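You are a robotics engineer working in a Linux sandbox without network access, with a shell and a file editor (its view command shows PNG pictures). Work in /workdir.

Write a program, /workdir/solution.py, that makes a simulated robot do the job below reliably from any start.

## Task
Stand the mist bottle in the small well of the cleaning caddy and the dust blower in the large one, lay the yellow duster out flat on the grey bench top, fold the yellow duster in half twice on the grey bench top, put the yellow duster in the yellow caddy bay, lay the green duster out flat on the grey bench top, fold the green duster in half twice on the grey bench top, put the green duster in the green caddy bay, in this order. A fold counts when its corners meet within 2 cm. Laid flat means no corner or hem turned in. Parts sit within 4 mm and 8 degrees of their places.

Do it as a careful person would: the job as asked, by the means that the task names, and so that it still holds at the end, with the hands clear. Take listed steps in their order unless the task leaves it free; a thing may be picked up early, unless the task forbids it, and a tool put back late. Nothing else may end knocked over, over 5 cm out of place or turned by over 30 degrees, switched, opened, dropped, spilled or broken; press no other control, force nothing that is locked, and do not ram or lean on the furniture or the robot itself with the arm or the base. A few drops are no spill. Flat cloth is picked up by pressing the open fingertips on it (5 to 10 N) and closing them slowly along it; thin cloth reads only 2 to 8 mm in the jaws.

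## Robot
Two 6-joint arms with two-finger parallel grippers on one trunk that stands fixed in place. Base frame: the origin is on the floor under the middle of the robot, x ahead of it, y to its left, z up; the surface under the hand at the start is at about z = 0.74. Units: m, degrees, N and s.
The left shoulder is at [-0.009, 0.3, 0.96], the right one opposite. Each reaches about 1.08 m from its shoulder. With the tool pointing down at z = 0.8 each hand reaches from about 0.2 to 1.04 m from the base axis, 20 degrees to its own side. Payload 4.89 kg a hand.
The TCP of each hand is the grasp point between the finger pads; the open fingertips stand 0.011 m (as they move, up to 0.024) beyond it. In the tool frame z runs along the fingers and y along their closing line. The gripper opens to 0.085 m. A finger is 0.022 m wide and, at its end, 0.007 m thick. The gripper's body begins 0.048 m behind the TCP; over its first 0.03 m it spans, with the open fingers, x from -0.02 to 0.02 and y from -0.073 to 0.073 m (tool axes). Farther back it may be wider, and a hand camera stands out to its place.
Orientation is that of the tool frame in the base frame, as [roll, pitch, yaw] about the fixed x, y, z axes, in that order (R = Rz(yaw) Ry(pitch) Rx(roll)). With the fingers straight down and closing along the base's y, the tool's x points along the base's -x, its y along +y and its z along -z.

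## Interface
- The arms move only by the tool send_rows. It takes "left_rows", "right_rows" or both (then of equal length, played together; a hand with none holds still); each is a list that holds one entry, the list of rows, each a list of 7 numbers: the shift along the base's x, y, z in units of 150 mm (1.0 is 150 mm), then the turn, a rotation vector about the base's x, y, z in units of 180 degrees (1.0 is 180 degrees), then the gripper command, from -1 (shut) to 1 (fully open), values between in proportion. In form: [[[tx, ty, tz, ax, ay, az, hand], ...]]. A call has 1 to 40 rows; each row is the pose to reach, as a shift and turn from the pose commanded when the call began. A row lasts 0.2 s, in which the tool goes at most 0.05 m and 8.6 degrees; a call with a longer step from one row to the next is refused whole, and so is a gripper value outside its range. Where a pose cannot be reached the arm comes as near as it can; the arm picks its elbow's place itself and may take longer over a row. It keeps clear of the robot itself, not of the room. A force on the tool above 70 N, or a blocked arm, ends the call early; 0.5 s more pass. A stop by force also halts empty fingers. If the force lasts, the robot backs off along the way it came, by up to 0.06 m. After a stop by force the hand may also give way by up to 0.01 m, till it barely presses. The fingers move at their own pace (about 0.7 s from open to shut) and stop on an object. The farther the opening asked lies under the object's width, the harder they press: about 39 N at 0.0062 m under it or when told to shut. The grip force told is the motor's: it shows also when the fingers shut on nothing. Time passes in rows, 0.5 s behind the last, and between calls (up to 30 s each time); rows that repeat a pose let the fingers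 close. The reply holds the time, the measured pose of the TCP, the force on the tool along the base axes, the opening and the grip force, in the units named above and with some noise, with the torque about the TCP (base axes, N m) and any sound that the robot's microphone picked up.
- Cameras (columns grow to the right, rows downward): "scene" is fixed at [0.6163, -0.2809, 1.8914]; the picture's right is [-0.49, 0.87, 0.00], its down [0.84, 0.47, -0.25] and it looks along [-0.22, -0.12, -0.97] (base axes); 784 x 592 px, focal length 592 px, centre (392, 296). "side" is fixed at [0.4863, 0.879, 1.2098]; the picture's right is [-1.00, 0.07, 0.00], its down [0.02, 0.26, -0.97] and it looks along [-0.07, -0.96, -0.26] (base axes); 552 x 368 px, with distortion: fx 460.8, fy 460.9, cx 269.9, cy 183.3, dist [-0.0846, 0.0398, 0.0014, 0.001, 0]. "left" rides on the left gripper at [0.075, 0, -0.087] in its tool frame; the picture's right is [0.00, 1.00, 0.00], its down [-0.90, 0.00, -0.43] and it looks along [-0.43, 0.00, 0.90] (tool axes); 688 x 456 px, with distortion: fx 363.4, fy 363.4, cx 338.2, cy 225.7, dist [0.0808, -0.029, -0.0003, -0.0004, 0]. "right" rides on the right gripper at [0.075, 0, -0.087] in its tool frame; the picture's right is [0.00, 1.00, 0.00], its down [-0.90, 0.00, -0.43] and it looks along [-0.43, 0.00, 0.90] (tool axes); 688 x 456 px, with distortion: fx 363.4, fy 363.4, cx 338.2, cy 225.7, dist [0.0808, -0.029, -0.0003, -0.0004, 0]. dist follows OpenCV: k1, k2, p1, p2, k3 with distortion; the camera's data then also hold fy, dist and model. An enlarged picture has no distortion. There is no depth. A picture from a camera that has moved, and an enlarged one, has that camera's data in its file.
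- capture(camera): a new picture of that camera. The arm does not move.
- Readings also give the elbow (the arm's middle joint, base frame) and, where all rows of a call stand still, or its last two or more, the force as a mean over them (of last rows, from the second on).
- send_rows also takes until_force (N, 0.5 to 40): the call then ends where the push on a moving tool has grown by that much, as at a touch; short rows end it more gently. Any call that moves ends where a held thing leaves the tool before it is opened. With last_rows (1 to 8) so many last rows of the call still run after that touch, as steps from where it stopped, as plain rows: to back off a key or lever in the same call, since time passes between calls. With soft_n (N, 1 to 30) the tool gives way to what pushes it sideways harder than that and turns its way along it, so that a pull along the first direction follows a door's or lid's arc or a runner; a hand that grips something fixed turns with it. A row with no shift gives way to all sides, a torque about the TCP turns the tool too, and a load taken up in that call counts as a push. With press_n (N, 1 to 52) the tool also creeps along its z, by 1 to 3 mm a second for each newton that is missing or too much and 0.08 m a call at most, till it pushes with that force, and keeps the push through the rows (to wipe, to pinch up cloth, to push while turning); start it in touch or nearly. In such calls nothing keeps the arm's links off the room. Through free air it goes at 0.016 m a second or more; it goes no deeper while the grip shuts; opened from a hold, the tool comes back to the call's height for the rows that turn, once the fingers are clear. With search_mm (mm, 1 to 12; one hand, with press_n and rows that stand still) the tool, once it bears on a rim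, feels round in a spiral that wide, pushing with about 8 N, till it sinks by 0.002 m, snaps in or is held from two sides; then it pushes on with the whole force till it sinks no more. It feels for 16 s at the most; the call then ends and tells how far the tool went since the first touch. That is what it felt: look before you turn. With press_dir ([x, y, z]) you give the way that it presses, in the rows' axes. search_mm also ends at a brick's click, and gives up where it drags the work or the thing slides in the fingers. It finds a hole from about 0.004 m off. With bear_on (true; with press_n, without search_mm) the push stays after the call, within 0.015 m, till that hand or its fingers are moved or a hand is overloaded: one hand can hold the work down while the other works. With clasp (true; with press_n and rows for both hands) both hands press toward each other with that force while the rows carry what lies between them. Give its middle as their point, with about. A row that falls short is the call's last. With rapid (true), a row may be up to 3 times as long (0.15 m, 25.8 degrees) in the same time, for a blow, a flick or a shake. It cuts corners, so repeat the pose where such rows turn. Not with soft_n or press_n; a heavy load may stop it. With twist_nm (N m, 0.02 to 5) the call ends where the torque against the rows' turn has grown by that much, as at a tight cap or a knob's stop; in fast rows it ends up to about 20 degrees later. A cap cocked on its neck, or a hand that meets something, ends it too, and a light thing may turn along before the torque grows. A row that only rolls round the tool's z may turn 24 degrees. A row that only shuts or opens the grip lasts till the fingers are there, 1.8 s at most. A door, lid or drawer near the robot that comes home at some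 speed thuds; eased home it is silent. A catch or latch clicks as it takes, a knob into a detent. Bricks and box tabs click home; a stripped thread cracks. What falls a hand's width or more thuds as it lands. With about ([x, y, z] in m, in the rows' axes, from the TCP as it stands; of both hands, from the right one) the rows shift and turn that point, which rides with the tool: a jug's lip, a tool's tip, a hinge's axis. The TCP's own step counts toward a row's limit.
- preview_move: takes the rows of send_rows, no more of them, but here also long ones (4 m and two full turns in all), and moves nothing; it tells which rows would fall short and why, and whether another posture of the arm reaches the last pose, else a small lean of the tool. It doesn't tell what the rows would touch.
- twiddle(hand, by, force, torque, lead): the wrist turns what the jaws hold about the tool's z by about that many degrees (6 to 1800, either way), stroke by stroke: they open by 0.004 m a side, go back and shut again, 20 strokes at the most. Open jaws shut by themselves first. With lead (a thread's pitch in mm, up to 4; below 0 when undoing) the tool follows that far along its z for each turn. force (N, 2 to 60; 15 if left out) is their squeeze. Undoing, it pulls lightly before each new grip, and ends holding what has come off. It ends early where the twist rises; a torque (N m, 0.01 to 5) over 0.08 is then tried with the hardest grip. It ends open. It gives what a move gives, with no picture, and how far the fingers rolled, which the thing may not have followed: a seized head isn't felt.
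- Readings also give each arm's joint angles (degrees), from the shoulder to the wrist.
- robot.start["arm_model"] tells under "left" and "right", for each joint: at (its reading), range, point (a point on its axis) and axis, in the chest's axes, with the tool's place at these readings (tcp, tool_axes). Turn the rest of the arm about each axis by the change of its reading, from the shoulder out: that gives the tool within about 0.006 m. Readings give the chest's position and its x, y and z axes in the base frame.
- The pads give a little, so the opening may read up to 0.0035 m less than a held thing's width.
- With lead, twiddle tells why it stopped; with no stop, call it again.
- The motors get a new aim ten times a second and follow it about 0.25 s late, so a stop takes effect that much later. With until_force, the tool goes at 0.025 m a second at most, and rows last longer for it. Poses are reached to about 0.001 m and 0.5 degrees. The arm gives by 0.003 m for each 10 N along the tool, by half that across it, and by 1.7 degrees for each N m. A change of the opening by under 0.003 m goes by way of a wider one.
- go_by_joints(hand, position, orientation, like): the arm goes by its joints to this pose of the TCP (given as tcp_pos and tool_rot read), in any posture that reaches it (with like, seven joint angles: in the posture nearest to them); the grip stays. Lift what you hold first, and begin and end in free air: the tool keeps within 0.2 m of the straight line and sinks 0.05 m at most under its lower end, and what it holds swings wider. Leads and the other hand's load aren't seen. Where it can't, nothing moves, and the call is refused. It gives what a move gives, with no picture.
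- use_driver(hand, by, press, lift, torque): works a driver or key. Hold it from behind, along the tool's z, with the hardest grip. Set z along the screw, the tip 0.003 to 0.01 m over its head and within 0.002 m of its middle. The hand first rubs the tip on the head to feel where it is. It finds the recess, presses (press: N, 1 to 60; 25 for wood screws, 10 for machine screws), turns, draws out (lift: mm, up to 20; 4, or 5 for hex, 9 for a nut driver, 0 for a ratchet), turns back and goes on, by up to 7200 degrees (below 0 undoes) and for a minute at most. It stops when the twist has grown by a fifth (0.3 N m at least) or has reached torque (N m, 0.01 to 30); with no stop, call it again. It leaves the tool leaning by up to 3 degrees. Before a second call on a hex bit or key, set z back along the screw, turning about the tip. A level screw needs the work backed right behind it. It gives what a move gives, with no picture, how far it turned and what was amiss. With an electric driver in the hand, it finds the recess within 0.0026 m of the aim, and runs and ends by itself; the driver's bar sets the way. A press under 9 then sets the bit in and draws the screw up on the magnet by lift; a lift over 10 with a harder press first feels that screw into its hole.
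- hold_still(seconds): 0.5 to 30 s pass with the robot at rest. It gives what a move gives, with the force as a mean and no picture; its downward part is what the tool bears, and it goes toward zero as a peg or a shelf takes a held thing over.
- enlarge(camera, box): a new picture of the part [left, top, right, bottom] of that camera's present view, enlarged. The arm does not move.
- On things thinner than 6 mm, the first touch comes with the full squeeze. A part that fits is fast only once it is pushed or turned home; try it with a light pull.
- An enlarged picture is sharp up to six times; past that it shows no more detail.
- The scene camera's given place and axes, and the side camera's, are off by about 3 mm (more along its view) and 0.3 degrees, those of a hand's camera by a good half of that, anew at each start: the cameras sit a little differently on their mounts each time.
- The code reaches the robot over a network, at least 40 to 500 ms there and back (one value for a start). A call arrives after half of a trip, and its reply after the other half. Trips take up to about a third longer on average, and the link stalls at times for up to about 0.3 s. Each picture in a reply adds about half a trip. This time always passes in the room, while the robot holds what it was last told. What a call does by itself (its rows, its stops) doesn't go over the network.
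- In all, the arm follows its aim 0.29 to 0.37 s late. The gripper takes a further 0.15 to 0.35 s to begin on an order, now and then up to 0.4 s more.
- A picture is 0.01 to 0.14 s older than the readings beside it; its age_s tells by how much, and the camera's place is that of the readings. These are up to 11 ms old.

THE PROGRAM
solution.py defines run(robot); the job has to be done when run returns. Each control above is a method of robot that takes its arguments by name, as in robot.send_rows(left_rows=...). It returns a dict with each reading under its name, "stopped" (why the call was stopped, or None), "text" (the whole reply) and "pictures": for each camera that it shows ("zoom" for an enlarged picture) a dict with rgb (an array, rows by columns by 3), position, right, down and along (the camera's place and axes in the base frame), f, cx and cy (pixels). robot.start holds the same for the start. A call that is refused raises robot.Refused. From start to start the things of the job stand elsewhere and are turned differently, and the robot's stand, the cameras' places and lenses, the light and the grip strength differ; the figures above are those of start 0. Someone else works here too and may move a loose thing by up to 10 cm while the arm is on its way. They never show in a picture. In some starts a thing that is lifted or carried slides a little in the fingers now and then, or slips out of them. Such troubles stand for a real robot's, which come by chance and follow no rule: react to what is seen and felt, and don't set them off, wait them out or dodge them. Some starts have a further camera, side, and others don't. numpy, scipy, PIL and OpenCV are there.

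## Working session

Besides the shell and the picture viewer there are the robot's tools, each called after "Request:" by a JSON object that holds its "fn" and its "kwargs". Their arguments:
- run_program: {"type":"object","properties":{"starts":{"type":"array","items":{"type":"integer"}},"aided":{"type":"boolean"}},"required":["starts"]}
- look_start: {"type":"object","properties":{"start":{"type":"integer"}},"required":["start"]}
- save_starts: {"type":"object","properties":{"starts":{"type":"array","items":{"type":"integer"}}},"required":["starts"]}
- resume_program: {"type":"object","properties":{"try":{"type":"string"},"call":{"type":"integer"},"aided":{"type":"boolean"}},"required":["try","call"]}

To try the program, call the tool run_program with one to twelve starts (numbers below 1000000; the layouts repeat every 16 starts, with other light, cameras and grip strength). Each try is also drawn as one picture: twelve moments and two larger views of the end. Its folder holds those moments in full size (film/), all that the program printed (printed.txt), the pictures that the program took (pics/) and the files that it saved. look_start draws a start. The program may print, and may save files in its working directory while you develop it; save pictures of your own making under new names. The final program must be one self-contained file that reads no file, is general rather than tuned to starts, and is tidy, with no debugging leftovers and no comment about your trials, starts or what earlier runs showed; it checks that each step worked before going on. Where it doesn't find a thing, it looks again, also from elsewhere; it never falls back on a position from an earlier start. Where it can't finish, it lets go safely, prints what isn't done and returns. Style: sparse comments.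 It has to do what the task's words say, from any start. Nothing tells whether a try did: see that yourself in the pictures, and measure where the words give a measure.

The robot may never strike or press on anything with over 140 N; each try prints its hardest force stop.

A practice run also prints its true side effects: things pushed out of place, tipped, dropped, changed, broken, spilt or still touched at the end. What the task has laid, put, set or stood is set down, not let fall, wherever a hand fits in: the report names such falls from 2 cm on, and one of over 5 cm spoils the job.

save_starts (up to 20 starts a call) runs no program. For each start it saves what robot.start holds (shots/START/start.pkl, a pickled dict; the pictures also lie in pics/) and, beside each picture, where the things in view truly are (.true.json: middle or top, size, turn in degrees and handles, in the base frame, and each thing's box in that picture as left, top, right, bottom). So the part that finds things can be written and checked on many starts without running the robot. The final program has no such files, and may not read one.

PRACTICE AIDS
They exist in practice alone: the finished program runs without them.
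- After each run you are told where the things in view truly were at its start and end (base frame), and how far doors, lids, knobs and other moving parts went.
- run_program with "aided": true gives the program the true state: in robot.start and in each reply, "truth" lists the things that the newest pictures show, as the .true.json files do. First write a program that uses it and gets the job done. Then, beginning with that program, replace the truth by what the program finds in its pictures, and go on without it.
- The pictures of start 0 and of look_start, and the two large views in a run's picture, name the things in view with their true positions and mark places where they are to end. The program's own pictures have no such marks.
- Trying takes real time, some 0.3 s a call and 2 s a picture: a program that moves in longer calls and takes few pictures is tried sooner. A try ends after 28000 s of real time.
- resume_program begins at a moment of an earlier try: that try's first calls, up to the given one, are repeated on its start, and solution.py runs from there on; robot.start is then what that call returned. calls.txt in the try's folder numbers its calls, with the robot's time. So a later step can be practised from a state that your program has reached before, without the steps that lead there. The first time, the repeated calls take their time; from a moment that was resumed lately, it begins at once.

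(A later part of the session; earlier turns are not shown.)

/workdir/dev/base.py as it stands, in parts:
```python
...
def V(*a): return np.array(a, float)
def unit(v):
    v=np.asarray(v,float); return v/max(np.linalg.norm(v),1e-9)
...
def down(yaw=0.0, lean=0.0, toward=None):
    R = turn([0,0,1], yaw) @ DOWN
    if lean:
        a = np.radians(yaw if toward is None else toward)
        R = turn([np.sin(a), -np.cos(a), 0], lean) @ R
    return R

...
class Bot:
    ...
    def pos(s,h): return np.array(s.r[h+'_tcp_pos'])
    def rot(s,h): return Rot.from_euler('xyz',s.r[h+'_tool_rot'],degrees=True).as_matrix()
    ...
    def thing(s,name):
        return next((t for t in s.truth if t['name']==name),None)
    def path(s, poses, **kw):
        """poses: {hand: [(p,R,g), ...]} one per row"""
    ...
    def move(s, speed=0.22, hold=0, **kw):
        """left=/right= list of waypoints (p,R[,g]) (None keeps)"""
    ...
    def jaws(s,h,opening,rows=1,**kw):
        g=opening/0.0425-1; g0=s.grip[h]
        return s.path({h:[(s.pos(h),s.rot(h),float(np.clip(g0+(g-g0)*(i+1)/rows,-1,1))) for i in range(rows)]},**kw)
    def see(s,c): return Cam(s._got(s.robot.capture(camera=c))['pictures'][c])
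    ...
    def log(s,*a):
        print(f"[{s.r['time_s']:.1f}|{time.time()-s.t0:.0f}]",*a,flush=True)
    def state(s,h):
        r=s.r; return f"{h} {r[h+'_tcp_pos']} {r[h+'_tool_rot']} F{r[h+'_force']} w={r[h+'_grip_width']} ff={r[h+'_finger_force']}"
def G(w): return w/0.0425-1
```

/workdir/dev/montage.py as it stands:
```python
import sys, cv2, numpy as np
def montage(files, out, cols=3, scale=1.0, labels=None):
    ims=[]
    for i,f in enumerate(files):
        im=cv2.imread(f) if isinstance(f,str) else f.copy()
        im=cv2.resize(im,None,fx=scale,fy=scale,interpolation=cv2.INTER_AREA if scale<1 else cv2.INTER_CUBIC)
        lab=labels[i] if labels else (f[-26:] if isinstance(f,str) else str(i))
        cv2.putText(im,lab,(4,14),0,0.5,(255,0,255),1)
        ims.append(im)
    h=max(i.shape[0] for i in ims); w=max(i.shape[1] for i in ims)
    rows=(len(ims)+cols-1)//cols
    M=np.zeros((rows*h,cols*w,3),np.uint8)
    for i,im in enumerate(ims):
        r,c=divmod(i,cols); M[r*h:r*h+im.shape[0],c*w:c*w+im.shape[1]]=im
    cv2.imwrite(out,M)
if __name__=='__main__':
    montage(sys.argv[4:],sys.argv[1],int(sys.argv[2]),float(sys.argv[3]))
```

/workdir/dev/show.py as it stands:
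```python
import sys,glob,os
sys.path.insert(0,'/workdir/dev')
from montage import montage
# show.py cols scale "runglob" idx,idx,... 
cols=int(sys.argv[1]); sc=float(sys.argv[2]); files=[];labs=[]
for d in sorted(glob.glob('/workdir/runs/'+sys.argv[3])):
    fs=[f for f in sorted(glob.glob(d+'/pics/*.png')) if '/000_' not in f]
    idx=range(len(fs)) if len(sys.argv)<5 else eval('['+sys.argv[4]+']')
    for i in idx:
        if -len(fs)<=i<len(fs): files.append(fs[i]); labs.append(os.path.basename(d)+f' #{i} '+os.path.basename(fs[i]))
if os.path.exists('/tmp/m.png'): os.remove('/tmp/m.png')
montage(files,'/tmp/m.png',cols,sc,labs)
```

View /tmp/m.png

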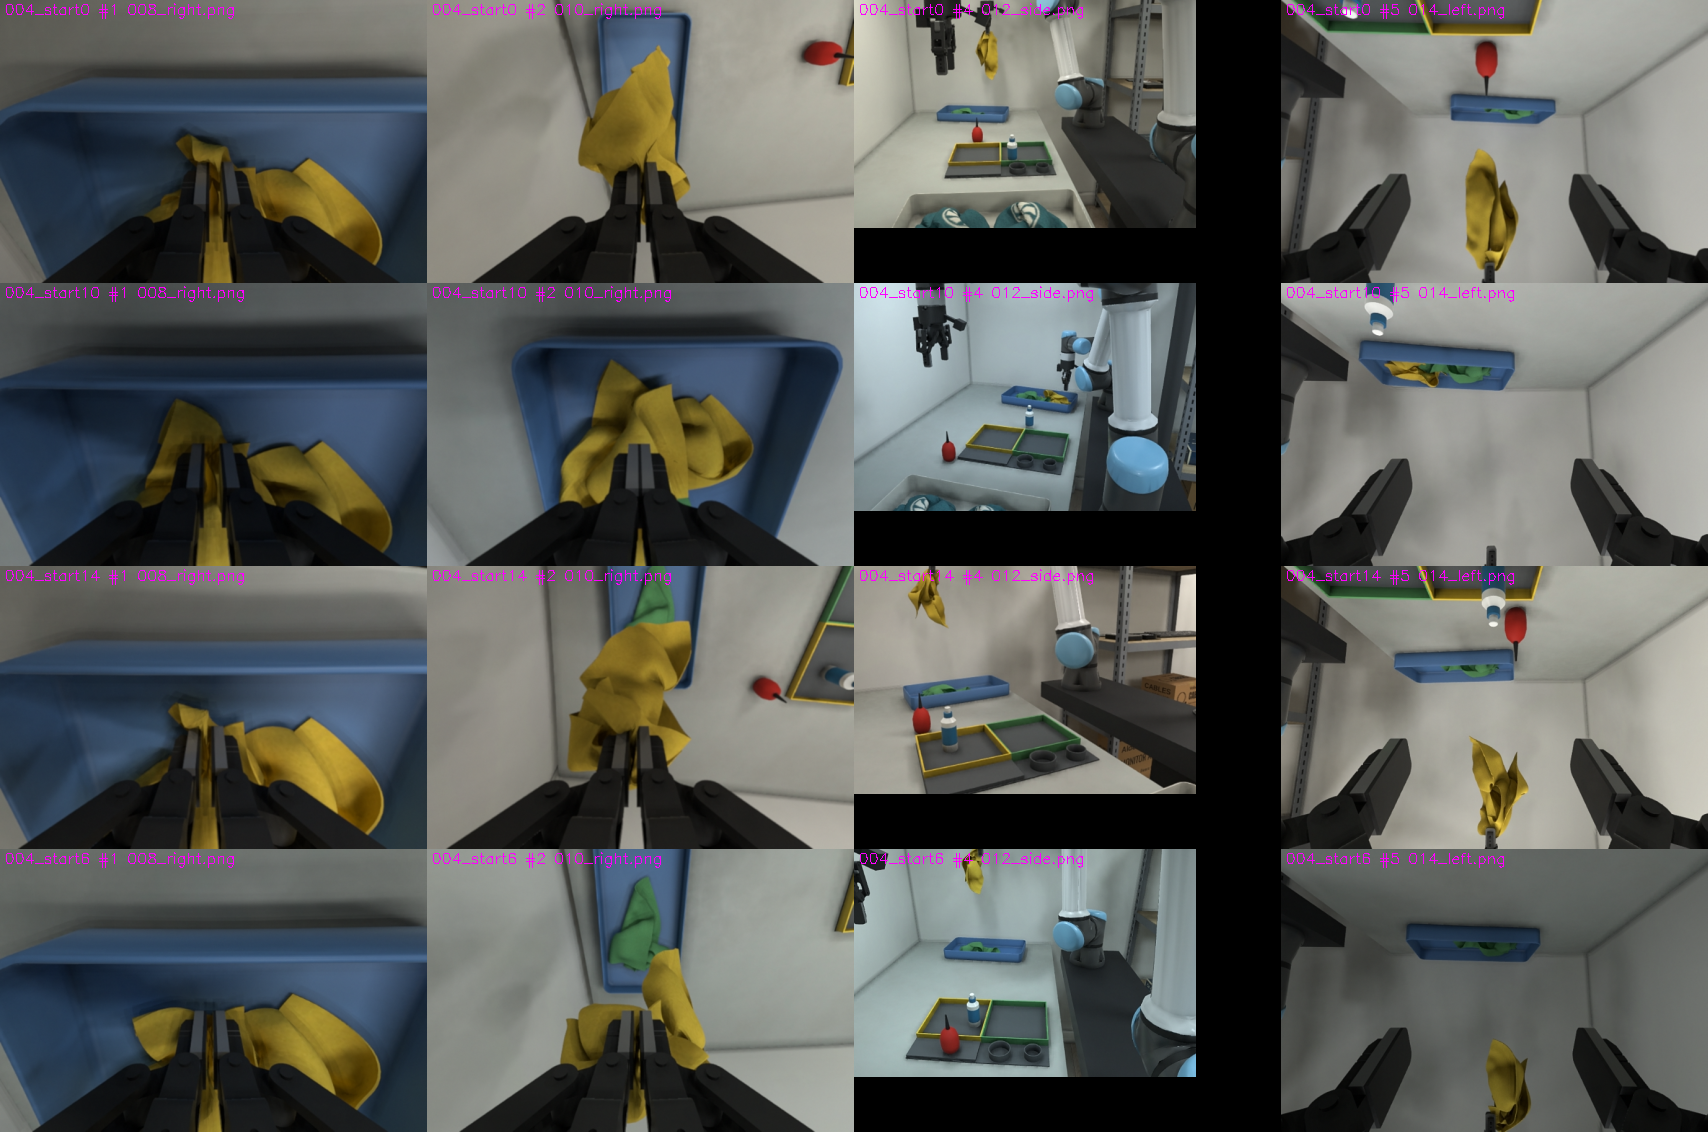

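```bash
cd /workdir; which gcc g++ cc clang; python3 -c "
import pkgutil; print([m.name for m in pkgutil.iter_modules() if 'site-packages' in str(m.module_finder)])"
cat >> dev/base.py <<'E'

import os, re
def start_no():
    m=re.search(r'start(\d+)',os.getcwd()); return int(m.group(1)) if m else 0
_logf=None
def LOG(*a):
    global _logf
    if _logf is None: _logf=open('log.txt','a')
    print(*a,file=_logf,flush=True)
def _log(s,*a): LOG(f"[{s.r['time_s']:.1f}|{time.time()-s.t0:.0f}|c{s.calls}]",*a)
Bot.log=_log; Bot.calls=0
def _got(s,r):
    s.calls+=1
    if 'truth' in r: s.truth=r['truth']
    if 'left_tcp_pos' in r: s.r=r
    if r['stopped'] and 'as much as was asked' not in r['stopped']: s.log('   stopped:',r['stopped'])
    return r
Bot._got=_got
SIDE={'left':1.0,'right':-1.0}
def stretch(h,p,R):
    """shoulder-to-wrist distance (max 0.817) and roll joint angle"""
    m=V(1,-SIDE[h],1); z=R[:,2]*m
    c=(p-0.242*R[:,2])*m-V(0.06,-0.42,0.96)
    pan=np.arctan2(c[1],c[0])-np.arcsin(min(1,0.134/np.hypot(c[0],c[1])))
    u=V(np.cos(pan),np.sin(pan),0); a=V(-u[1],u[0],0)
    w=unit(np.cross(z,a)); q=c-0.1*w
    x=R[:,0]*m
    roll=np.degrees(np.arctan2(np.cross(-w,x)@z,-w@x))
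    return np.hypot(q@u,q[2]),roll
def reach(h,p,yaw,least=0,most=70,limit=0.795):
    toward=np.degrees(np.arctan2(p[1]-0.42*SIDE[h],p[0]-0.06))
    for lean in range(least,most+1,2):
        R=down(yaw,lean,toward)
        if stretch(h,p,R)[0]<limit: break
    return R
def tip(w):
    """fingertip beyond TCP at opening w"""
    return 0.024-0.057*(1-np.sqrt(1-(w/2/0.057-0.105)**2))
def topview(cam,x0,x1,y0,y1,z,res=0.001):
    """rows: x descending, cols: y descending"""
    xs=np.arange(x1,x0,-res); ys=np.arange(y1,y0,-res)
    P=np.stack([*np.meshgrid(xs,ys,indexing='ij'),np.full((len(xs),len(ys)),z)],-1)
    q=(P-cam.pos)@cam.R.T; n=q[...,:2]/np.maximum(q[...,2:],1e-3)
    r2=np.minimum((n**2).sum(-1),2.0); k1,k2,p1,p2,k3=cam.dist; f=1+k1*r2+k2*r2**2
    u=(n[...,0]*f+2*p1*n[...,0]*n[...,1]+p2*(r2+2*n[...,0]**2))*cam.K[0,0]+cam.K[0,2]
    v=(n[...,1]*f+p1*(r2+2*n[...,1]**2)+2*p2*n[...,0]*n[...,1])*cam.K[1,1]+cam.K[1,2]
    return cv2.remap(cam.rgb,u.astype(np.float32),v.astype(np.float32),cv2.INTER_LINEAR),P
def cmask(rgb,col):
    hsv=cv2.cvtColor(rgb,cv2.COLOR_RGB2HSV); H,S,Vv=[hsv[...,i].astype(int) for i in range(3)]
    if col=='yellow': m=(H>=15)&(H<=33)&(S>130)&(Vv>30)
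    else: m=(H>=48)&(H<=80)&(S>80)&(Vv>20)
    return m.astype(np.uint8)
def biggest(m,k=3):
    m=cv2.morphologyEx(m,cv2.MORPH_OPEN,np.ones((k,k),np.uint8))
    n,l,st,_=cv2.connectedComponentsWithStats(m)
    if n<2: return m*0
    return (l==1+np.argmax(st[1:,4])).astype(np.uint8)
def save(name,rgb): cv2.imwrite(name,rgb[...,::-1])
E
python3 - <<'E'
import sys; sys.path.insert(0,'dev')
from base import *
print(stretch('right',V(0.4234,-0.5857,1.0244),down(0)), stretch('left',V(0.56,-0.022,1.0163),down(0)), np.hypot(0.2759,0.3063))
print(stretch('right',V(0.4234,-0.5857,1.0244),down(20)))
print([round(tip(w),4) for w in (0,.02,.035,.05,.07,.085)])
E
cat > solution.py <<'E'
import sys; sys.path.insert(0,'/workdir/dev')
from base import *
def run(robot):
    b=Bot(robot); S=start_no(); h='right'
    bx,by,_=b.thing('grey bench top')['top']; X=bx+0.2
    def rep(tag): b.log(tag,b.state(h))
    def pinch(p,yaw,w,floor,mode):
        R=reach(h,V(p[0],p[1],0.77),yaw)
        b.move(right=[(V(p[0],p[1],0.88),R,G(w)),(V(p[0],p[1],floor+tip(w)+0.015),None)])
        b.move(right=[(V(p[0],p[1],floor),None)],until_force=4,speed=0.02); rep('touch')
        if mode==0:
            b.jaws(h,0,rows=1,press_n=7)
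        elif mode==1:
            q=b.pos(h); R=b.rot(h); ws=np.linspace(w,0,int(w/0.005)+1)[1:]
            b.path({h:[(q+V(0,0,tip(x)-tip(w)-0.001),R,G(x)) for x in ws]+[(q+V(0,0,tip(0)-tip(w)-0.001),R,-1)]*2})
        else:
            b.jaws(h,w,rows=2,press_n=7); rep('pressed')
            q=b.pos(h); R=b.rot(h); ws=np.linspace(w,0,int(w/0.005)+1)[1:]
            b.path({h:[(q+V(0,0,tip(x)-tip(w)),R,G(x)) for x in ws]},press_n=7)
        rep('pinch')
        b.move(right=[(V(p[0],p[1],0.85),None)],speed=0.15); rep('lift')
    def hang_and_lay(y0,dy,n):
        top=V(X,y0,1.2); R=reach(h,top,0)
        q=b.pos(h)
        b.move(right=[(V(q[0],q[1],1.1),reach(h,V(q[0],q[1],1.1),0)),(top,R)]); rep('up')
        b.see('left')
        b.path({h:[(top+V(0,0,d),R,-1) for d in [-.12,-.12,0,0]*3]},rapid=True); rep('shaken')
        b.see('left')
        m=V(X,y0+dy*0.45,0.785)
        b.move(right=[(m,reach(h,m,0)),(m+V(0,dy*0.05,0),None)],speed=0.2); rep('laid')
        b.jaws(h,0.06)
        v=V(X-0.1,y0+dy*0.3,1.08)
        b.move(right=[(b.pos(h)+V(0,0,0.08),None,1),(v,reach(h,v,0))])
        cam=b.see(h); im,P=topview(cam,X-0.2,X+0.2,y0+dy*0.3-0.3,y0+dy*0.3+0.3,0.745)
        save(f'top{n}.png',im)
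        m=biggest(cmask(im,'yellow')*(P[...,0]>bx+0.045),5); pts=P[m>0]
        e=pts[np.argmin(pts[:,1]*dy)]; near=pts[np.linalg.norm(pts-e,axis=1)<0.05]
        d=unit(near.mean(0)-e); b.log('area',m.sum()/1e6,e,d)
        return e,d
    m=np.array(b.thing('yellow duster')['centre'])
    b.move(left=[(V(.62,.3,1.15),None),(V(.7,.25,1.05),down(-75,55))])
    pinch(m,0,0.07,0.745,S%3)
    e,d=hang_and_lay(-0.38,1,0)
    for n,(y0,dy) in enumerate([(-0.38,1),(-0.38,1)]):
        yaw=np.degrees(np.arctan2(d[1],d[0]))-90
        yaw=(yaw+90)%180-90
        pinch(e+d*0.02,yaw,0.06,0.74,S%3)
        e,d=hang_and_lay(y0,dy,n+1)
E
```

```text
['OpenGL', 'PIL', 'absl', 'etils', 'fsspec', 'glfw', 'importlib_resources', 'mujoco', 'numpy', 'scipy', 'typing_extensions', 'zipp']
(np.float64(0.41254342371772174), np.float64(-44.11504751451042)) (np.float64(0.6289976099180075), np.float64(29.893382674354758)) 0.41223840189870714
(np.float64(0.41254342371772174), np.float64(-64.11504751451042))
[np.float64(0.0237), np.float64(0.0239), np.float64(0.0228), np.float64(0.0207), np.float64(0.0161), np.float64(0.0108)]
which: no gcc in (/usr/local/sbin:/usr/local/bin:/usr/sbin:/usr/bin:/sbin:/bin)
which: no g++ in (/usr/local/sbin:/usr/local/bin:/usr/sbin:/usr/bin:/sbin:/bin)
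which: no cc in (/usr/local/sbin:/usr/local/bin:/usr/sbin:/usr/bin:/sbin:/bin)
which: no clang in (/usr/local/sbin:/usr/local/bin:/usr/sbin:/usr/bin:/sbin:/bin)
```

Request:
{"fn": "run_program", "kwargs": {"starts": [1,4,6,7,9,14,17,23], "aided": true}}

```text
start 1: the program ran to its end; ended at 102 s after 37 calls; force stops 0; side effects: none; picture: runs/005_start1/film.png
truly, at the start (base frame, m): mist bottle middle [0.609, 0.066, 0.796], turned -149.0 degrees; dust blower middle [0.565, -0.307, 0.799], turned -22.0 degrees; yellow duster middle [0.36, -0.687, 0.765]; grey bench top top [0.598, -0.177, 0.74], turned -90.0 degrees; yellow caddy bay top [0.535, -0.142, 0.744], turned -90.0 degrees; green duster middle [0.517, -0.659, 0.762]; green caddy bay top [0.342, -0.142, 0.744], turned -90.0 degrees; cleaning caddy middle [0.438, -0.105, 0.753], turned -90.0 degrees; cloth tub middle [0.446, -0.666, 0.765], turned -80.0 degrees
truly, at the end (base frame, m): mist bottle middle [0.609, 0.066, 0.796], turned -149.0 degrees; dust blower middle [0.565, -0.307, 0.799], turned -22.0 degrees; yellow duster middle [0.798, -0.044, 0.747]; grey bench top top [0.598, -0.177, 0.74], turned -90.0 degrees; yellow caddy bay top [0.535, -0.142, 0.744], turned -90.0 degrees; green duster middle [0.517, -0.66, 0.761]; green caddy bay top [0.342, -0.142, 0.744], turned -90.0 degrees; teal t-shirt middle [0.557, 0.375, 0.774]; wash basket middle [0.46, 0.382, 0.775], turned -90.0 degrees; cleaning caddy middle [0.438, -0.105, 0.753], turned -90.0 degrees

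start 4: the program ran to its end; ended at 113 s after 37 calls; force stops 0; side effects: none; picture: runs/005_start4/film.png
truly, at the start (base frame, m): mist bottle middle [0.456, -0.312, 0.796], turned -171.0 degrees; dust blower middle [0.534, -0.043, 0.811], turned 86.0 degrees; yellow duster middle [0.534, -0.71, 0.765]; grey bench top top [0.648, -0.227, 0.74], turned -90.0 degrees; yellow caddy bay top [0.585, -0.192, 0.744], turned -90.0 degrees; green duster middle [0.689, -0.746, 0.762]; green caddy bay top [0.392, -0.192, 0.744], turned -90.0 degrees; cleaning caddy middle [0.488, -0.155, 0.753], turned -90.0 degrees; cloth tub middle [0.622, -0.724, 0.765], turned -103.0 degrees; teal t-shirt middle [0.607, 0.325, 0.774]
truly, at the end (base frame, m): mist bottle middle [0.456, -0.312, 0.796], turned -171.0 degrees; dust blower middle [0.534, -0.043, 0.811], turned 86.0 degrees; yellow duster middle [0.839, 0.071, 0.755]; grey bench top top [0.648, -0.227, 0.74], turned -90.0 degrees; yellow caddy bay top [0.585, -0.192, 0.744], turned -90.0 degrees; green duster middle [0.689, -0.746, 0.761]; green caddy bay top [0.392, -0.192, 0.744], turned -90.0 degrees; wash basket middle [0.51, 0.332, 0.775], turned -90.0 degrees; cleaning caddy middle [0.488, -0.155, 0.753], turned -90.0 degrees

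start 6: the program ran to its end; ended at 87 s after 37 calls; force stops 0; side effects: none; picture: runs/005_start6/film.png
truly, at the start (base frame, m): mist bottle middle [0.475, -0.026, 0.8], turned -90.0 degrees; dust blower middle [0.513, 0.097, 0.811], turned -49.0 degrees; yellow duster middle [0.459, -0.617, 0.765]; grey bench top top [0.598, -0.077, 0.74], turned -90.0 degrees; yellow caddy bay top [0.535, -0.042, 0.744], turned -90.0 degrees; green duster middle [0.617, -0.629, 0.762]; green caddy bay top [0.342, -0.042, 0.744], turned -90.0 degrees; cleaning caddy middle [0.438, -0.005, 0.753], turned -90.0 degrees; cloth tub middle [0.547, -0.618, 0.765], turned -94.0 degrees
truly, at the end (base frame, m): mist bottle middle [0.475, -0.026, 0.8], turned -90.0 degrees; dust blower middle [0.513, 0.097, 0.811], turned -49.0 degrees; yellow duster middle [0.807, -0.009, 0.749]; grey bench top top [0.598, -0.077, 0.74], turned -90.0 degrees; yellow caddy bay top [0.535, -0.042, 0.744], turned -90.0 degrees; green duster middle [0.617, -0.629, 0.761]; green caddy bay top [0.342, -0.042, 0.744], turned -90.0 degrees; cleaning caddy middle [0.438, -0.005, 0.753], turned -90.0 degrees; wash basket middle [0.46, 0.482, 0.775], turned -90.0 degrees

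start 7: the program ran to its end; ended at 110 s after 37 calls; force stops 0; side effects: none; picture: runs/005_start7/film.png
truly, at the start (base frame, m): mist bottle middle [0.449, -0.263, 0.8], turned -133.0 degrees; dust blower middle [0.639, -0.169, 0.803], turned -139.0 degrees; yellow duster middle [0.427, -0.679, 0.765]; grey bench top top [0.648, -0.227, 0.74], turned -90.0 degrees; yellow caddy bay top [0.585, -0.192, 0.744], turned -90.0 degrees; green duster middle [0.58, -0.724, 0.762]; green caddy bay top [0.392, -0.192, 0.744], turned -90.0 degrees; cloth tub middle [0.514, -0.698, 0.765], turned -107.0 degrees; cleaning caddy middle [0.488, -0.155, 0.753], turned -90.0 degrees
truly, at the end (base frame, m): mist bottle middle [0.449, -0.263, 0.8], turned -133.0 degrees; dust blower middle [0.639, -0.169, 0.803], turned -139.0 degrees; yellow duster middle [0.857, -0.044, 0.748]; grey bench top top [0.648, -0.227, 0.74], turned -90.0 degrees; yellow caddy bay top [0.585, -0.192, 0.744], turned -90.0 degrees; green duster middle [0.579, -0.724, 0.761]; green caddy bay top [0.392, -0.192, 0.744], turned -90.0 degrees; teal t-shirt middle [0.607, 0.325, 0.774]; wash basket middle [0.51, 0.332, 0.775], turned -90.0 degrees; teal t-shirt middle [0.413, 0.34, 0.774]; cleaning caddy middle [0.488, -0.155, 0.753], turned -90.0 degrees

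start 9: the program ran to its end; ended at 89 s after 37 calls; force stops 0; side effects: none; picture: runs/005_start9/film.png
truly, at the start (base frame, m): mist bottle middle [0.433, -0.238, 0.8], turned -162.0 degrees; dust blower middle [0.545, -0.214, 0.803], turned 72.0 degrees; yellow duster middle [0.646, -0.594, 0.765]; grey bench top top [0.648, -0.227, 0.74], turned -90.0 degrees; yellow caddy bay top [0.585, -0.192, 0.744], turned -90.0 degrees; green duster middle [0.489, -0.569, 0.762]; green caddy bay top [0.392, -0.192, 0.744], turned -90.0 degrees; cloth tub middle [0.558, -0.586, 0.765], turned 81.0 degrees; cleaning caddy middle [0.488, -0.155, 0.753], turned -90.0 degrees
truly, at the end (base frame, m): mist bottle middle [0.433, -0.238, 0.8], turned -162.0 degrees; dust blower middle [0.545, -0.214, 0.803], turned 72.0 degrees; yellow duster middle [0.863, 0.026, 0.755]; grey bench top top [0.648, -0.227, 0.74], turned -90.0 degrees; yellow caddy bay top [0.585, -0.192, 0.744], turned -90.0 degrees; green duster middle [0.49, -0.569, 0.761]; green caddy bay top [0.392, -0.192, 0.744], turned -90.0 degrees; teal t-shirt middle [0.607, 0.325, 0.774]; wash basket middle [0.51, 0.332, 0.775], turned -90.0 degrees; teal t-shirt middle [0.413, 0.34, 0.774]; cleaning caddy middle [0.488, -0.155, 0.753], turned -90.0 degrees

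start 14: the program ran to its end; ended at 94 s after 40 calls; force stops 0; side effects: none; picture: runs/005_start14/film.png
truly, at the start (base frame, m): mist bottle middle [0.604, -0.214, 0.8], turned -43.0 degrees; dust blower middle [0.656, -0.367, 0.799], turned -107.0 degrees; yellow duster middle [0.396, -0.7, 0.765]; grey bench top top [0.648, -0.227, 0.74], turned -90.0 degrees; yellow caddy bay top [0.585, -0.192, 0.744], turned -90.0 degrees; green duster middle [0.555, -0.683, 0.762]; green caddy bay top [0.392, -0.192, 0.744], turned -90.0 degrees; cloth tub middle [0.484, -0.685, 0.765], turned -84.0 degrees; cleaning caddy middle [0.488, -0.155, 0.753], turned -90.0 degrees
truly, at the end (base frame, m): mist bottle middle [0.604, -0.214, 0.8], turned -43.0 degrees; dust blower middle [0.656, -0.367, 0.799], turned -107.0 degrees; yellow duster middle [0.836, 0.051, 0.748]; grey bench top top [0.648, -0.227, 0.74], turned -90.0 degrees; yellow caddy bay top [0.585, -0.192, 0.744], turned -90.0 degrees; green duster middle [0.554, -0.683, 0.761]; green caddy bay top [0.392, -0.192, 0.744], turned -90.0 degrees; teal t-shirt middle [0.607, 0.325, 0.774]; wash basket middle [0.51, 0.332, 0.775], turned -90.0 degrees; teal t-shirt middle [0.413, 0.34, 0.774]; cleaning caddy middle [0.488, -0.155, 0.753], turned -90.0 degrees

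start 17: the program ran to its end; ended at 97 s after 40 calls; force stops 0; side effects: none; picture: runs/005_start17/film.png
truly, at the start (base frame, m): mist bottle middle [0.609, 0.066, 0.796], turned -149.0 degrees; dust blower middle [0.565, -0.307, 0.799], turned -22.0 degrees; yellow duster middle [0.36, -0.687, 0.765]; grey bench top top [0.598, -0.177, 0.74], turned -90.0 degrees; yellow caddy bay top [0.535, -0.142, 0.744], turned -90.0 degrees; green duster middle [0.517, -0.659, 0.762]; green caddy bay top [0.342, -0.142, 0.744], turned -90.0 degrees; cloth tub middle [0.446, -0.666, 0.765], turned -80.0 degrees; cleaning caddy middle [0.438, -0.105, 0.753], turned -90.0 degrees
truly, at the end (base frame, m): mist bottle middle [0.609, 0.066, 0.796], turned -149.0 degrees; dust blower middle [0.565, -0.307, 0.799], turned -22.0 degrees; yellow duster middle [0.777, -0.006, 0.744]; grey bench top top [0.598, -0.177, 0.74], turned -90.0 degrees; yellow caddy bay top [0.535, -0.142, 0.744], turned -90.0 degrees; green duster middle [0.516, -0.66, 0.761]; green caddy bay top [0.342, -0.142, 0.744], turned -90.0 degrees; teal t-shirt middle [0.557, 0.375, 0.774]; wash basket middle [0.46, 0.382, 0.775], turned -90.0 degrees; cleaning caddy middle [0.438, -0.105, 0.753], turned -90.0 degrees

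start 23: the program ran to its end; ended at 104 s after 40 calls; force stops 0; side effects: none; picture: runs/005_start23/film.png
truly, at the start (base frame, m): mist bottle middle [0.449, -0.263, 0.8], turned -133.0 degrees; dust blower middle [0.639, -0.169, 0.803], turned -139.0 degrees; yellow duster middle [0.427, -0.679, 0.765]; grey bench top top [0.648, -0.227, 0.74], turned -90.0 degrees; yellow caddy bay top [0.585, -0.192, 0.744], turned -90.0 degrees; green duster middle [0.58, -0.724, 0.762]; green caddy bay top [0.392, -0.192, 0.744], turned -90.0 degrees; cleaning caddy middle [0.488, -0.155, 0.753], turned -90.0 degrees; cloth tub middle [0.514, -0.698, 0.765], turned -107.0 degrees
truly, at the end (base frame, m): mist bottle middle [0.449, -0.263, 0.8], turned -133.0 degrees; dust blower middle [0.639, -0.169, 0.803], turned -139.0 degrees; yellow duster middle [0.848, 0.054, 0.751]; grey bench top top [0.648, -0.227, 0.74], turned -90.0 degrees; yellow caddy bay top [0.585, -0.192, 0.744], turned -90.0 degrees; green duster middle [0.579, -0.724, 0.761]; green caddy bay top [0.392, -0.192, 0.744], turned -90.0 degrees; teal t-shirt middle [0.607, 0.325, 0.774]; wash basket middle [0.51, 0.332, 0.775], turned -90.0 degrees; teal t-shirt middle [0.413, 0.34, 0.774]; cleaning caddy middle [0.488, -0.155, 0.753], turned -90.0 degrees
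```

```bash
cd /workdir; for s in 6 7 14; do echo $s; cut -c1-150 runs/005_start$s/log.txt; done; python3 dev/montage.py /tmp/m.png 6 0.5 runs/005_*/top?.png
```

```text
6
[9.4|18|c3] touch right [0.4595, -0.6175, 0.7668] [-180.0, 0.1, 179.9] F[0.4, 0.5, 1.1] w=0.0702 ff=0.1
[15.3|53|c4] pinch right [0.4595, -0.6175, 0.7732] [-179.8, 0.2, -180.0] F[-0.6, -0.2, 8.2] w=0.0066 ff=16.9
[16.7|63|c5] lift right [0.4583, -0.6165, 0.8473] [-179.9, 0.1, -180.0] F[0.1, 0.1, -1.0] w=0.0065 ff=16.4
[20.8|82|c6] up right [0.7986, -0.3789, 1.2014] [180.0, 0.0, 180.0] F[-0.3, 0.7, -0.7] w=0.0065 ff=16.4
[24.7|99|c8] shaken right [0.7969, -0.379, 1.1981] [179.9, 0.1, 180.0] F[-0.9, 0.0, -0.1] w=0.0065 ff=16.2
[29.5|119|c10] laid right [0.7986, 0.1189, 0.7854] [180.0, 0.0, 180.0] F[-0.7, 0.9, 0.7] w=0.0065 ff=16.7
[34.3|131|c13] area 0.022658 [ 0.817 -0.048  0.745] [-7.99412769e-02  9.96799575e-01 -1.53509556e-12]
[39.2|138|c15] touch right [0.8161, -0.0285, 0.7613] [-179.9, -0.2, -175.2] F[0.5, 0.0, 1.8] w=0.0605 ff=0.0
[42.0|146|c16] pinch right [0.8164, -0.0279, 0.766] [179.9, -0.1, -175.2] F[-0.9, 0.4, 8.1] w=0.0024 ff=31.5
[43.4|150|c17] lift right [0.8143, -0.0292, 0.8462] [-179.9, -0.2, -175.2] F[-0.3, 0.1, 0.2] w=0.0024 ff=32.1
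[47.3|162|c18] up right [0.7982, -0.3797, 1.1999] [-179.8, 0.1, 179.9] F[-0.1, -0.1, 0.0] w=0.0024 ff=31.8
[51.3|174|c20] shaken right [0.7988, -0.3805, 1.1986] [179.9, -0.2, 180.0] F[-0.2, 0.2, -1.7] w=0.0024 ff=31.5
[56.0|191|c22] laid right [0.7976, 0.1211, 0.7858] [180.0, 0.0, -180.0] F[0.6, -0.5, -0.7] w=0.0024 ff=31.4
[60.7|198|c25] area 0.039679 [ 0.844 -0.191  0.745] [-3.97099593e-01  9.17775524e-01 -1.32036392e-12]
[65.6|206|c27] touch right [0.8364, -0.1725, 0.7609] [-179.8, 0.0, -156.7] F[-0.7, 0.2, 1.5] w=0.0606 ff=0.3
[68.5|214|c28] pinch right [0.837, -0.1717, 0.7654] [-179.7, -0.1, -156.5] F[-0.6, 0.6, 7.1] w=0.0035 ff=31.9
[69.9|218|c29] lift right [0.8351, -0.1726, 0.8452] [-179.7, -0.3, -156.5] F[-0.3, 0.6, 0.8] w=0.0035 ff=32.2
[73.2|229|c30] up right [0.7975, -0.3815, 1.2003] [-180.0, 0.1, -179.9] F[-0.3, -0.7, 0.7] w=0.0035 ff=31.9
[77.2|242|c32] shaken right [0.7971, -0.3782, 1.2012] [179.7, 0.1, 179.6] F[-0.2, -0.7, 0.0] w=0.0035 ff=31.9
[81.9|260|c34] laid right [0.8, 0.1189, 0.7844] [180.0, -0.2, -179.8] F[-1.0, -0.1, -0.2] w=0.0035 ff=31.8
[86.4|267|c37] area 0.039795 [ 0.828 -0.156  0.745] [-2.30688583e-01  9.73027635e-01 -2.66404486e-12]
7
[9.6|17|c3] touch right [0.4263, -0.679, 0.7664] [179.9, 0.0, -179.9] F[0.3, -0.3, 1.8] w=0.0703 ff=0.2
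[14.3|48|c4] pinch right [0.4263, -0.6803, 0.7736] [-179.7, 0.3, -179.9] F[-0.5, -0.3, 7.4] w=0.0071 ff=26.2
[15.8|60|c5] lift right [0.4263, -0.6793, 0.8473] [180.0, 0.0, -179.9] F[-0.4, -0.4, -0.4] w=0.0071 ff=25.9
[20.5|83|c6] up right [0.8487, -0.3771, 1.2016] [179.5, 10.0, -179.9] F[0.0, -0.1, -0.6] w=0.0071 ff=26.0
[24.2|101|c8] shaken right [0.8466, -0.3793, 1.1938] [179.4, 10.1, 179.5] F[-0.2, 0.1, 0.6] w=0.0068 ff=25.8
[29.0|122|c10] laid right [0.8486, 0.1164, 0.7886] [175.8, 6.6, 179.9] F[-0.1, -0.4, -0.6] w=0.0068 ff=26.2
[32.9|134|c13] area 0.021755 [ 0.859 -0.029  0.745] [ 3.52040366e-02  9.99380146e-01 -1.78791075e-12]
[37.4|142|c15] touch right [0.8602, -0.0081, 0.7612] [179.8, 0.2, 178.3] F[-0.8, 0.7, 1.8] w=0.0602 ff=0.3
[49.4|184|c16] pinch right [0.8597, -0.009, 0.7668] [180.0, 0.3, 178.1] F[0.7, -1.6, 3.3] w=0.0044 ff=6.9
[50.9|190|c17] lift right [0.86, -0.0084, 0.8503] [180.0, 0.3, 178.1] F[-0.6, -0.9, 0.0] w=0.0038 ff=5.3
[54.9|203|c18] up right [0.8458, -0.3832, 1.1989] [179.4, 9.7, 179.8] F[0.3, -0.4, 0.1] w=0.0038 ff=5.5
[58.8|217|c20] shaken right [0.849, -0.3753, 1.2037] [179.5, 10.0, 179.8] F[-0.2, -0.1, -0.7] w=0.0038 ff=4.9
[63.6|234|c22] laid right [0.8496, 0.1161, 0.7807] [176.1, 6.7, 179.9] F[0.0, 0.1, 0.9] w=0.0038 ff=4.7
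[66.8|245|c25] area 0.027836 [ 0.96  -0.093  0.745] [-6.14578974e-01  7.88855300e-01  5.77986740e-14]
[71.5|251|c27] touch right [0.9478, -0.0769, 0.7637] [-176.5, 11.2, -141.5] F[0.0, -0.4, 0.6] w=0.0605 ff=0.6
[93.0|300|c28] pinch right [0.9488, -0.0786, 0.7679] [-176.5, 11.4, -141.5] F[-0.5, -0.1, 0.6] w=0.0013 ff=37.1
[94.5|304|c29] lift right [0.946, -0.0759, 0.8501] [-176.5, 11.3, -141.5] F[-0.3, 0.0, -0.3] w=0.0013 ff=36.1
[98.2|313|c30] up right [0.8506, -0.3787, 1.2003] [179.3, 10.0, 179.7] F[0.3, -0.7, -0.1] w=0.0013 ff=37.5
[102.0|322|c32] shaken right [0.8487, -0.3818, 1.1995] [179.8, 10.0, -179.6] F[0.0, 0.6, -0.8] w=0.0013 ff=37.3
[106.8|333|c34] laid right [0.8462, 0.1216, 0.7876] [175.9, 6.9, 179.6] F[-0.1, 0.7, 0.0] w=0.0013 ff=37.0
[109.7|338|c37] area 0.020793 [ 0.917 -0.073  0.745] [-5.16235478e-01  8.56446689e-01 -4.90175332e-13]
14
[9.4|15|c3] touch right [0.3959, -0.7009, 0.766] [180.0, 0.0, -179.9] F[0.2, 0.1, 2.6] w=0.0704 ff=0.3
[10.6|20|c4] pressed right [0.396, -0.7009, 0.7653] [180.0, 0.0, -179.9] F[-0.4, 0.2, 4.2] w=0.0708 ff=0.4
[15.6|56|c5] pinch right [0.3962, -0.7009, 0.7732] [180.0, 0.2, -179.9] F[-0.2, -0.2, 7.3] w=0.012 ff=20.2
[16.9|65|c6] lift right [0.396, -0.6994, 0.8463] [179.9, 0.1, -179.9] F[-1.0, -0.6, -0.8] w=0.0113 ff=19.0
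[21.7|82|c7] up right [0.8502, -0.3778, 1.2025] [179.6, 9.8, 179.7] F[0.3, 0.3, 0.0] w=0.0113 ff=19.2
[25.2|95|c9] shaken right [0.8447, -0.3777, 1.1981] [179.4, 10.1, -179.8] F[-0.6, 0.5, -1.1] w=0.0113 ff=19.0
[29.9|110|c11] laid right [0.8491, 0.1149, 0.7853] [175.9, 6.9, 179.8] F[0.4, 0.1, 0.0] w=0.0113 ff=18.7
[32.9|119|c14] area 0.022083 [ 0.914 -0.075  0.745] [-1.60955033e-01  9.86961741e-01 -1.87600934e-12]
[37.4|126|c16] touch right [0.9114, -0.0564, 0.761] [178.2, 5.7, -171.1] F[-0.7, -0.2, 1.2] w=0.061 ff=0.3
[38.6|130|c17] pressed right [0.9119, -0.0563, 0.7606] [178.2, 5.7, -171.1] F[-1.5, -0.8, 5.3] w=0.0612 ff=1.2
[48.8|166|c18] pinch right [0.9123, -0.0566, 0.7669] [178.3, 6.2, -170.8] F[-0.5, 1.1, 6.5] w=0.0041 ff=4.4
[50.1|171|c19] lift right [0.9103, -0.0559, 0.8454] [178.4, 6.0, -170.8] F[-0.6, 0.1, -0.8] w=0.0041 ff=4.4
[54.0|183|c20] up right [0.8465, -0.378, 1.2027] [179.4, 9.8, 179.8] F[0.2, -0.9, -0.1] w=0.0041 ff=4.1
[57.9|196|c22] shaken right [0.8495, -0.383, 1.1983] [179.6, 9.9, -179.9] F[-0.7, 1.4, -0.1] w=0.0041 ff=4.7
[62.7|212|c24] laid right [0.8477, 0.1233, 0.7837] [175.8, 6.8, 179.5] F[0.0, -0.6, 0.0] w=0.0041 ff=4.2
[65.6|221|c27] area 0.023771 [ 0.882 -0.035  0.745] [-2.28357613e-01  9.73577321e-01 -1.71890185e-12]
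[70.0|226|c29] touch right [0.877, -0.0159, 0.7606] [179.0, 4.0, -166.7] F[-0.6, 0.5, 0.9] w=0.0605 ff=0.5
[71.2|229|c30] pressed right [0.8771, -0.0158, 0.7602] [178.9, 4.1, -166.7] F[-1.0, -1.0, 5.1] w=0.0605 ff=0.7
[76.8|248|c31] pinch right [0.8771, -0.0159, 0.7662] [178.8, 4.2, -166.7] F[-0.5, 1.1, 5.9] w=0.0036 ff=21.8
[78.2|254|c32] lift right [0.8753, -0.0155, 0.846] [179.0, 4.0, -166.7] F[0.0, 0.2, -0.4] w=0.0036 ff=21.6
[82.0|267|c33] up right [0.8488, -0.3817, 1.2001] [179.4, 10.2, -179.9] F[-0.5, 0.2, -1.0] w=0.0036 ff=21.8
[85.6|279|c35] shaken right [0.8469, -0.3768, 1.1994] [179.6, 9.6, 179.7] F[0.1, 0.1, -0.9] w=0.0036 ff=21.7
[90.2|293|c37] laid right [0.8493, 0.1185, 0.7846] [175.9, 7.1, 179.9] F[-0.3, -0.2, -0.5] w=0.0036 ff=21.6
[93.8|299|c40] area 0.027777 [ 0.865 -0.051  0.745] [-2.89950080e-01  9.57041771e-01 -1.36995782e-12]
```

View /tmp/m.png

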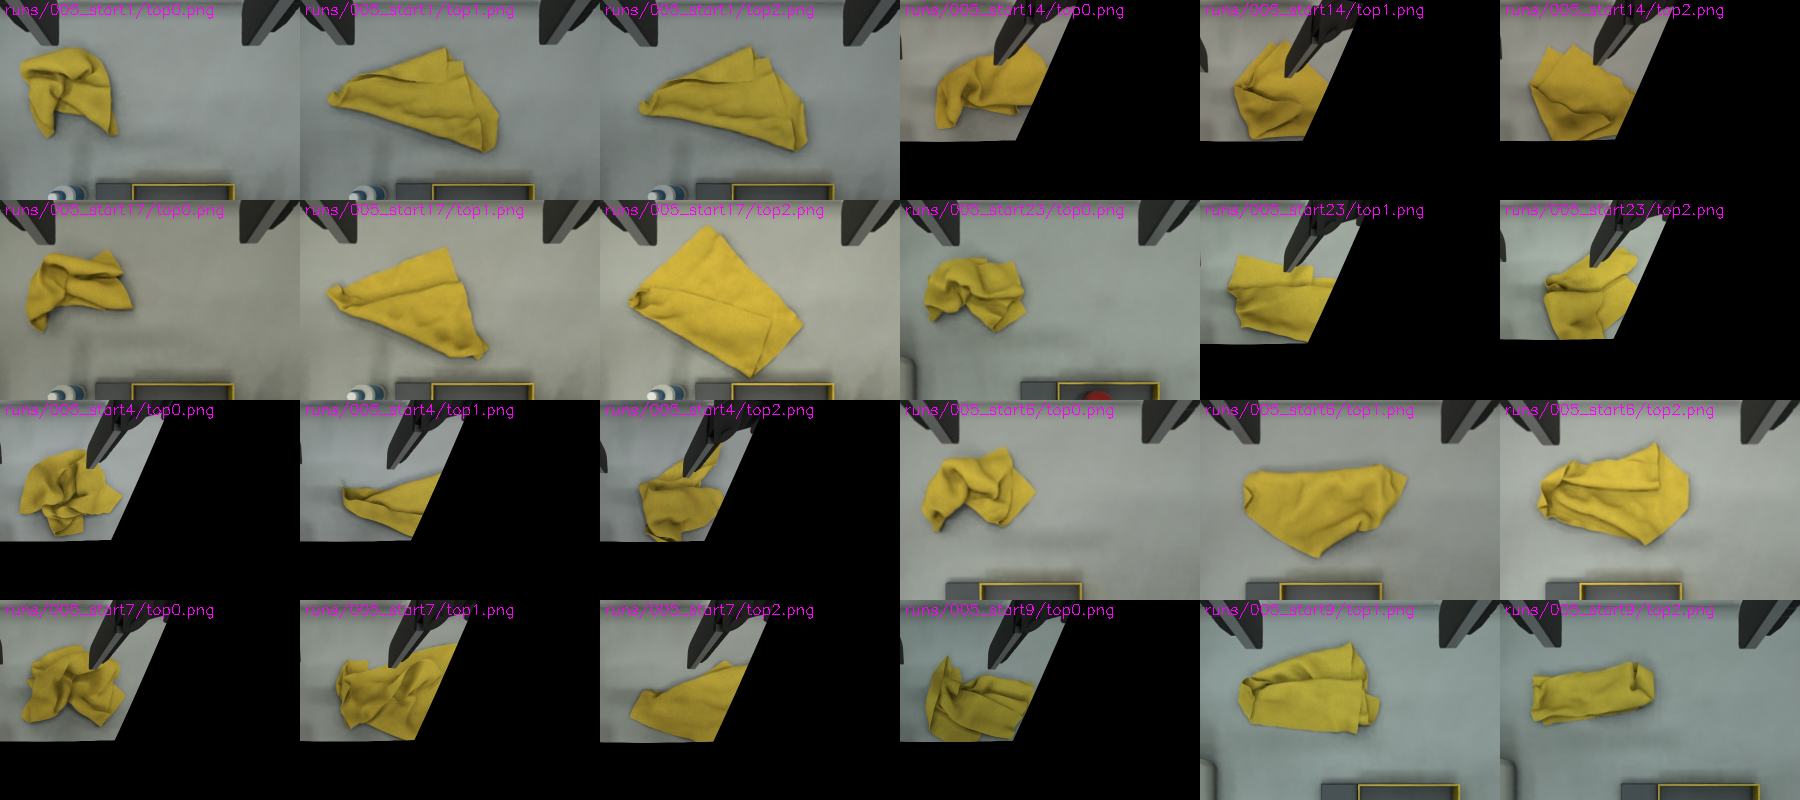

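```bash
cd /workdir; cat runs/005_start7/calls.txt | head -16; ls runs/005_start7/pics | head -30 | tr '\n' ' '; cat runs/005_start7/pics/01[0-9]_right.json; python3 dev/show.py 6 0.42 '005_start[169]*' 0,1,3,4,6,7
```

```text
1 5.1 s send_rows
2 7.7 s send_rows
3 9.6 s send_rows
4 14.3 s send_rows
5 15.8 s send_rows
6 20.5 s send_rows
7 20.7 s capture
8 24.2 s send_rows
9 24.4 s capture
10 29.0 s send_rows
11 30.9 s send_rows
12 32.9 s send_rows
13 33.1 s capture
14 35.4 s send_rows
15 37.4 s send_rows
16 49.4 s send_rows
000_left.json 000_left.png 000_right.json 000_right.png 000_scene.json 000_scene.png 000_side.json 000_side.png 010_left.json 010_left.png 012_left.json 012_left.png 017_right.json 017_right.png 026_left.json 026_left.png 028_left.json 028_left.png 033_right.json 033_right.png 042_left.json 042_left.png 044_left.json 044_left.png 049_right.json 049_right.png {"position": [0.762, 0.1088, 0.9267], "right": [-0.0069, 0.9972, 0.0747], "down": [0.8462, -0.034, 0.5318], "along": [0.5329, 0.0669, -0.8435], "f": 363.4, "cx": 338.2, "cy": 225.7, "fy": 363.4, "dist": [0.0808, -0.029, -0.0003, -0.0004, 0], "model": "radial", "age_s": 0.029}
```

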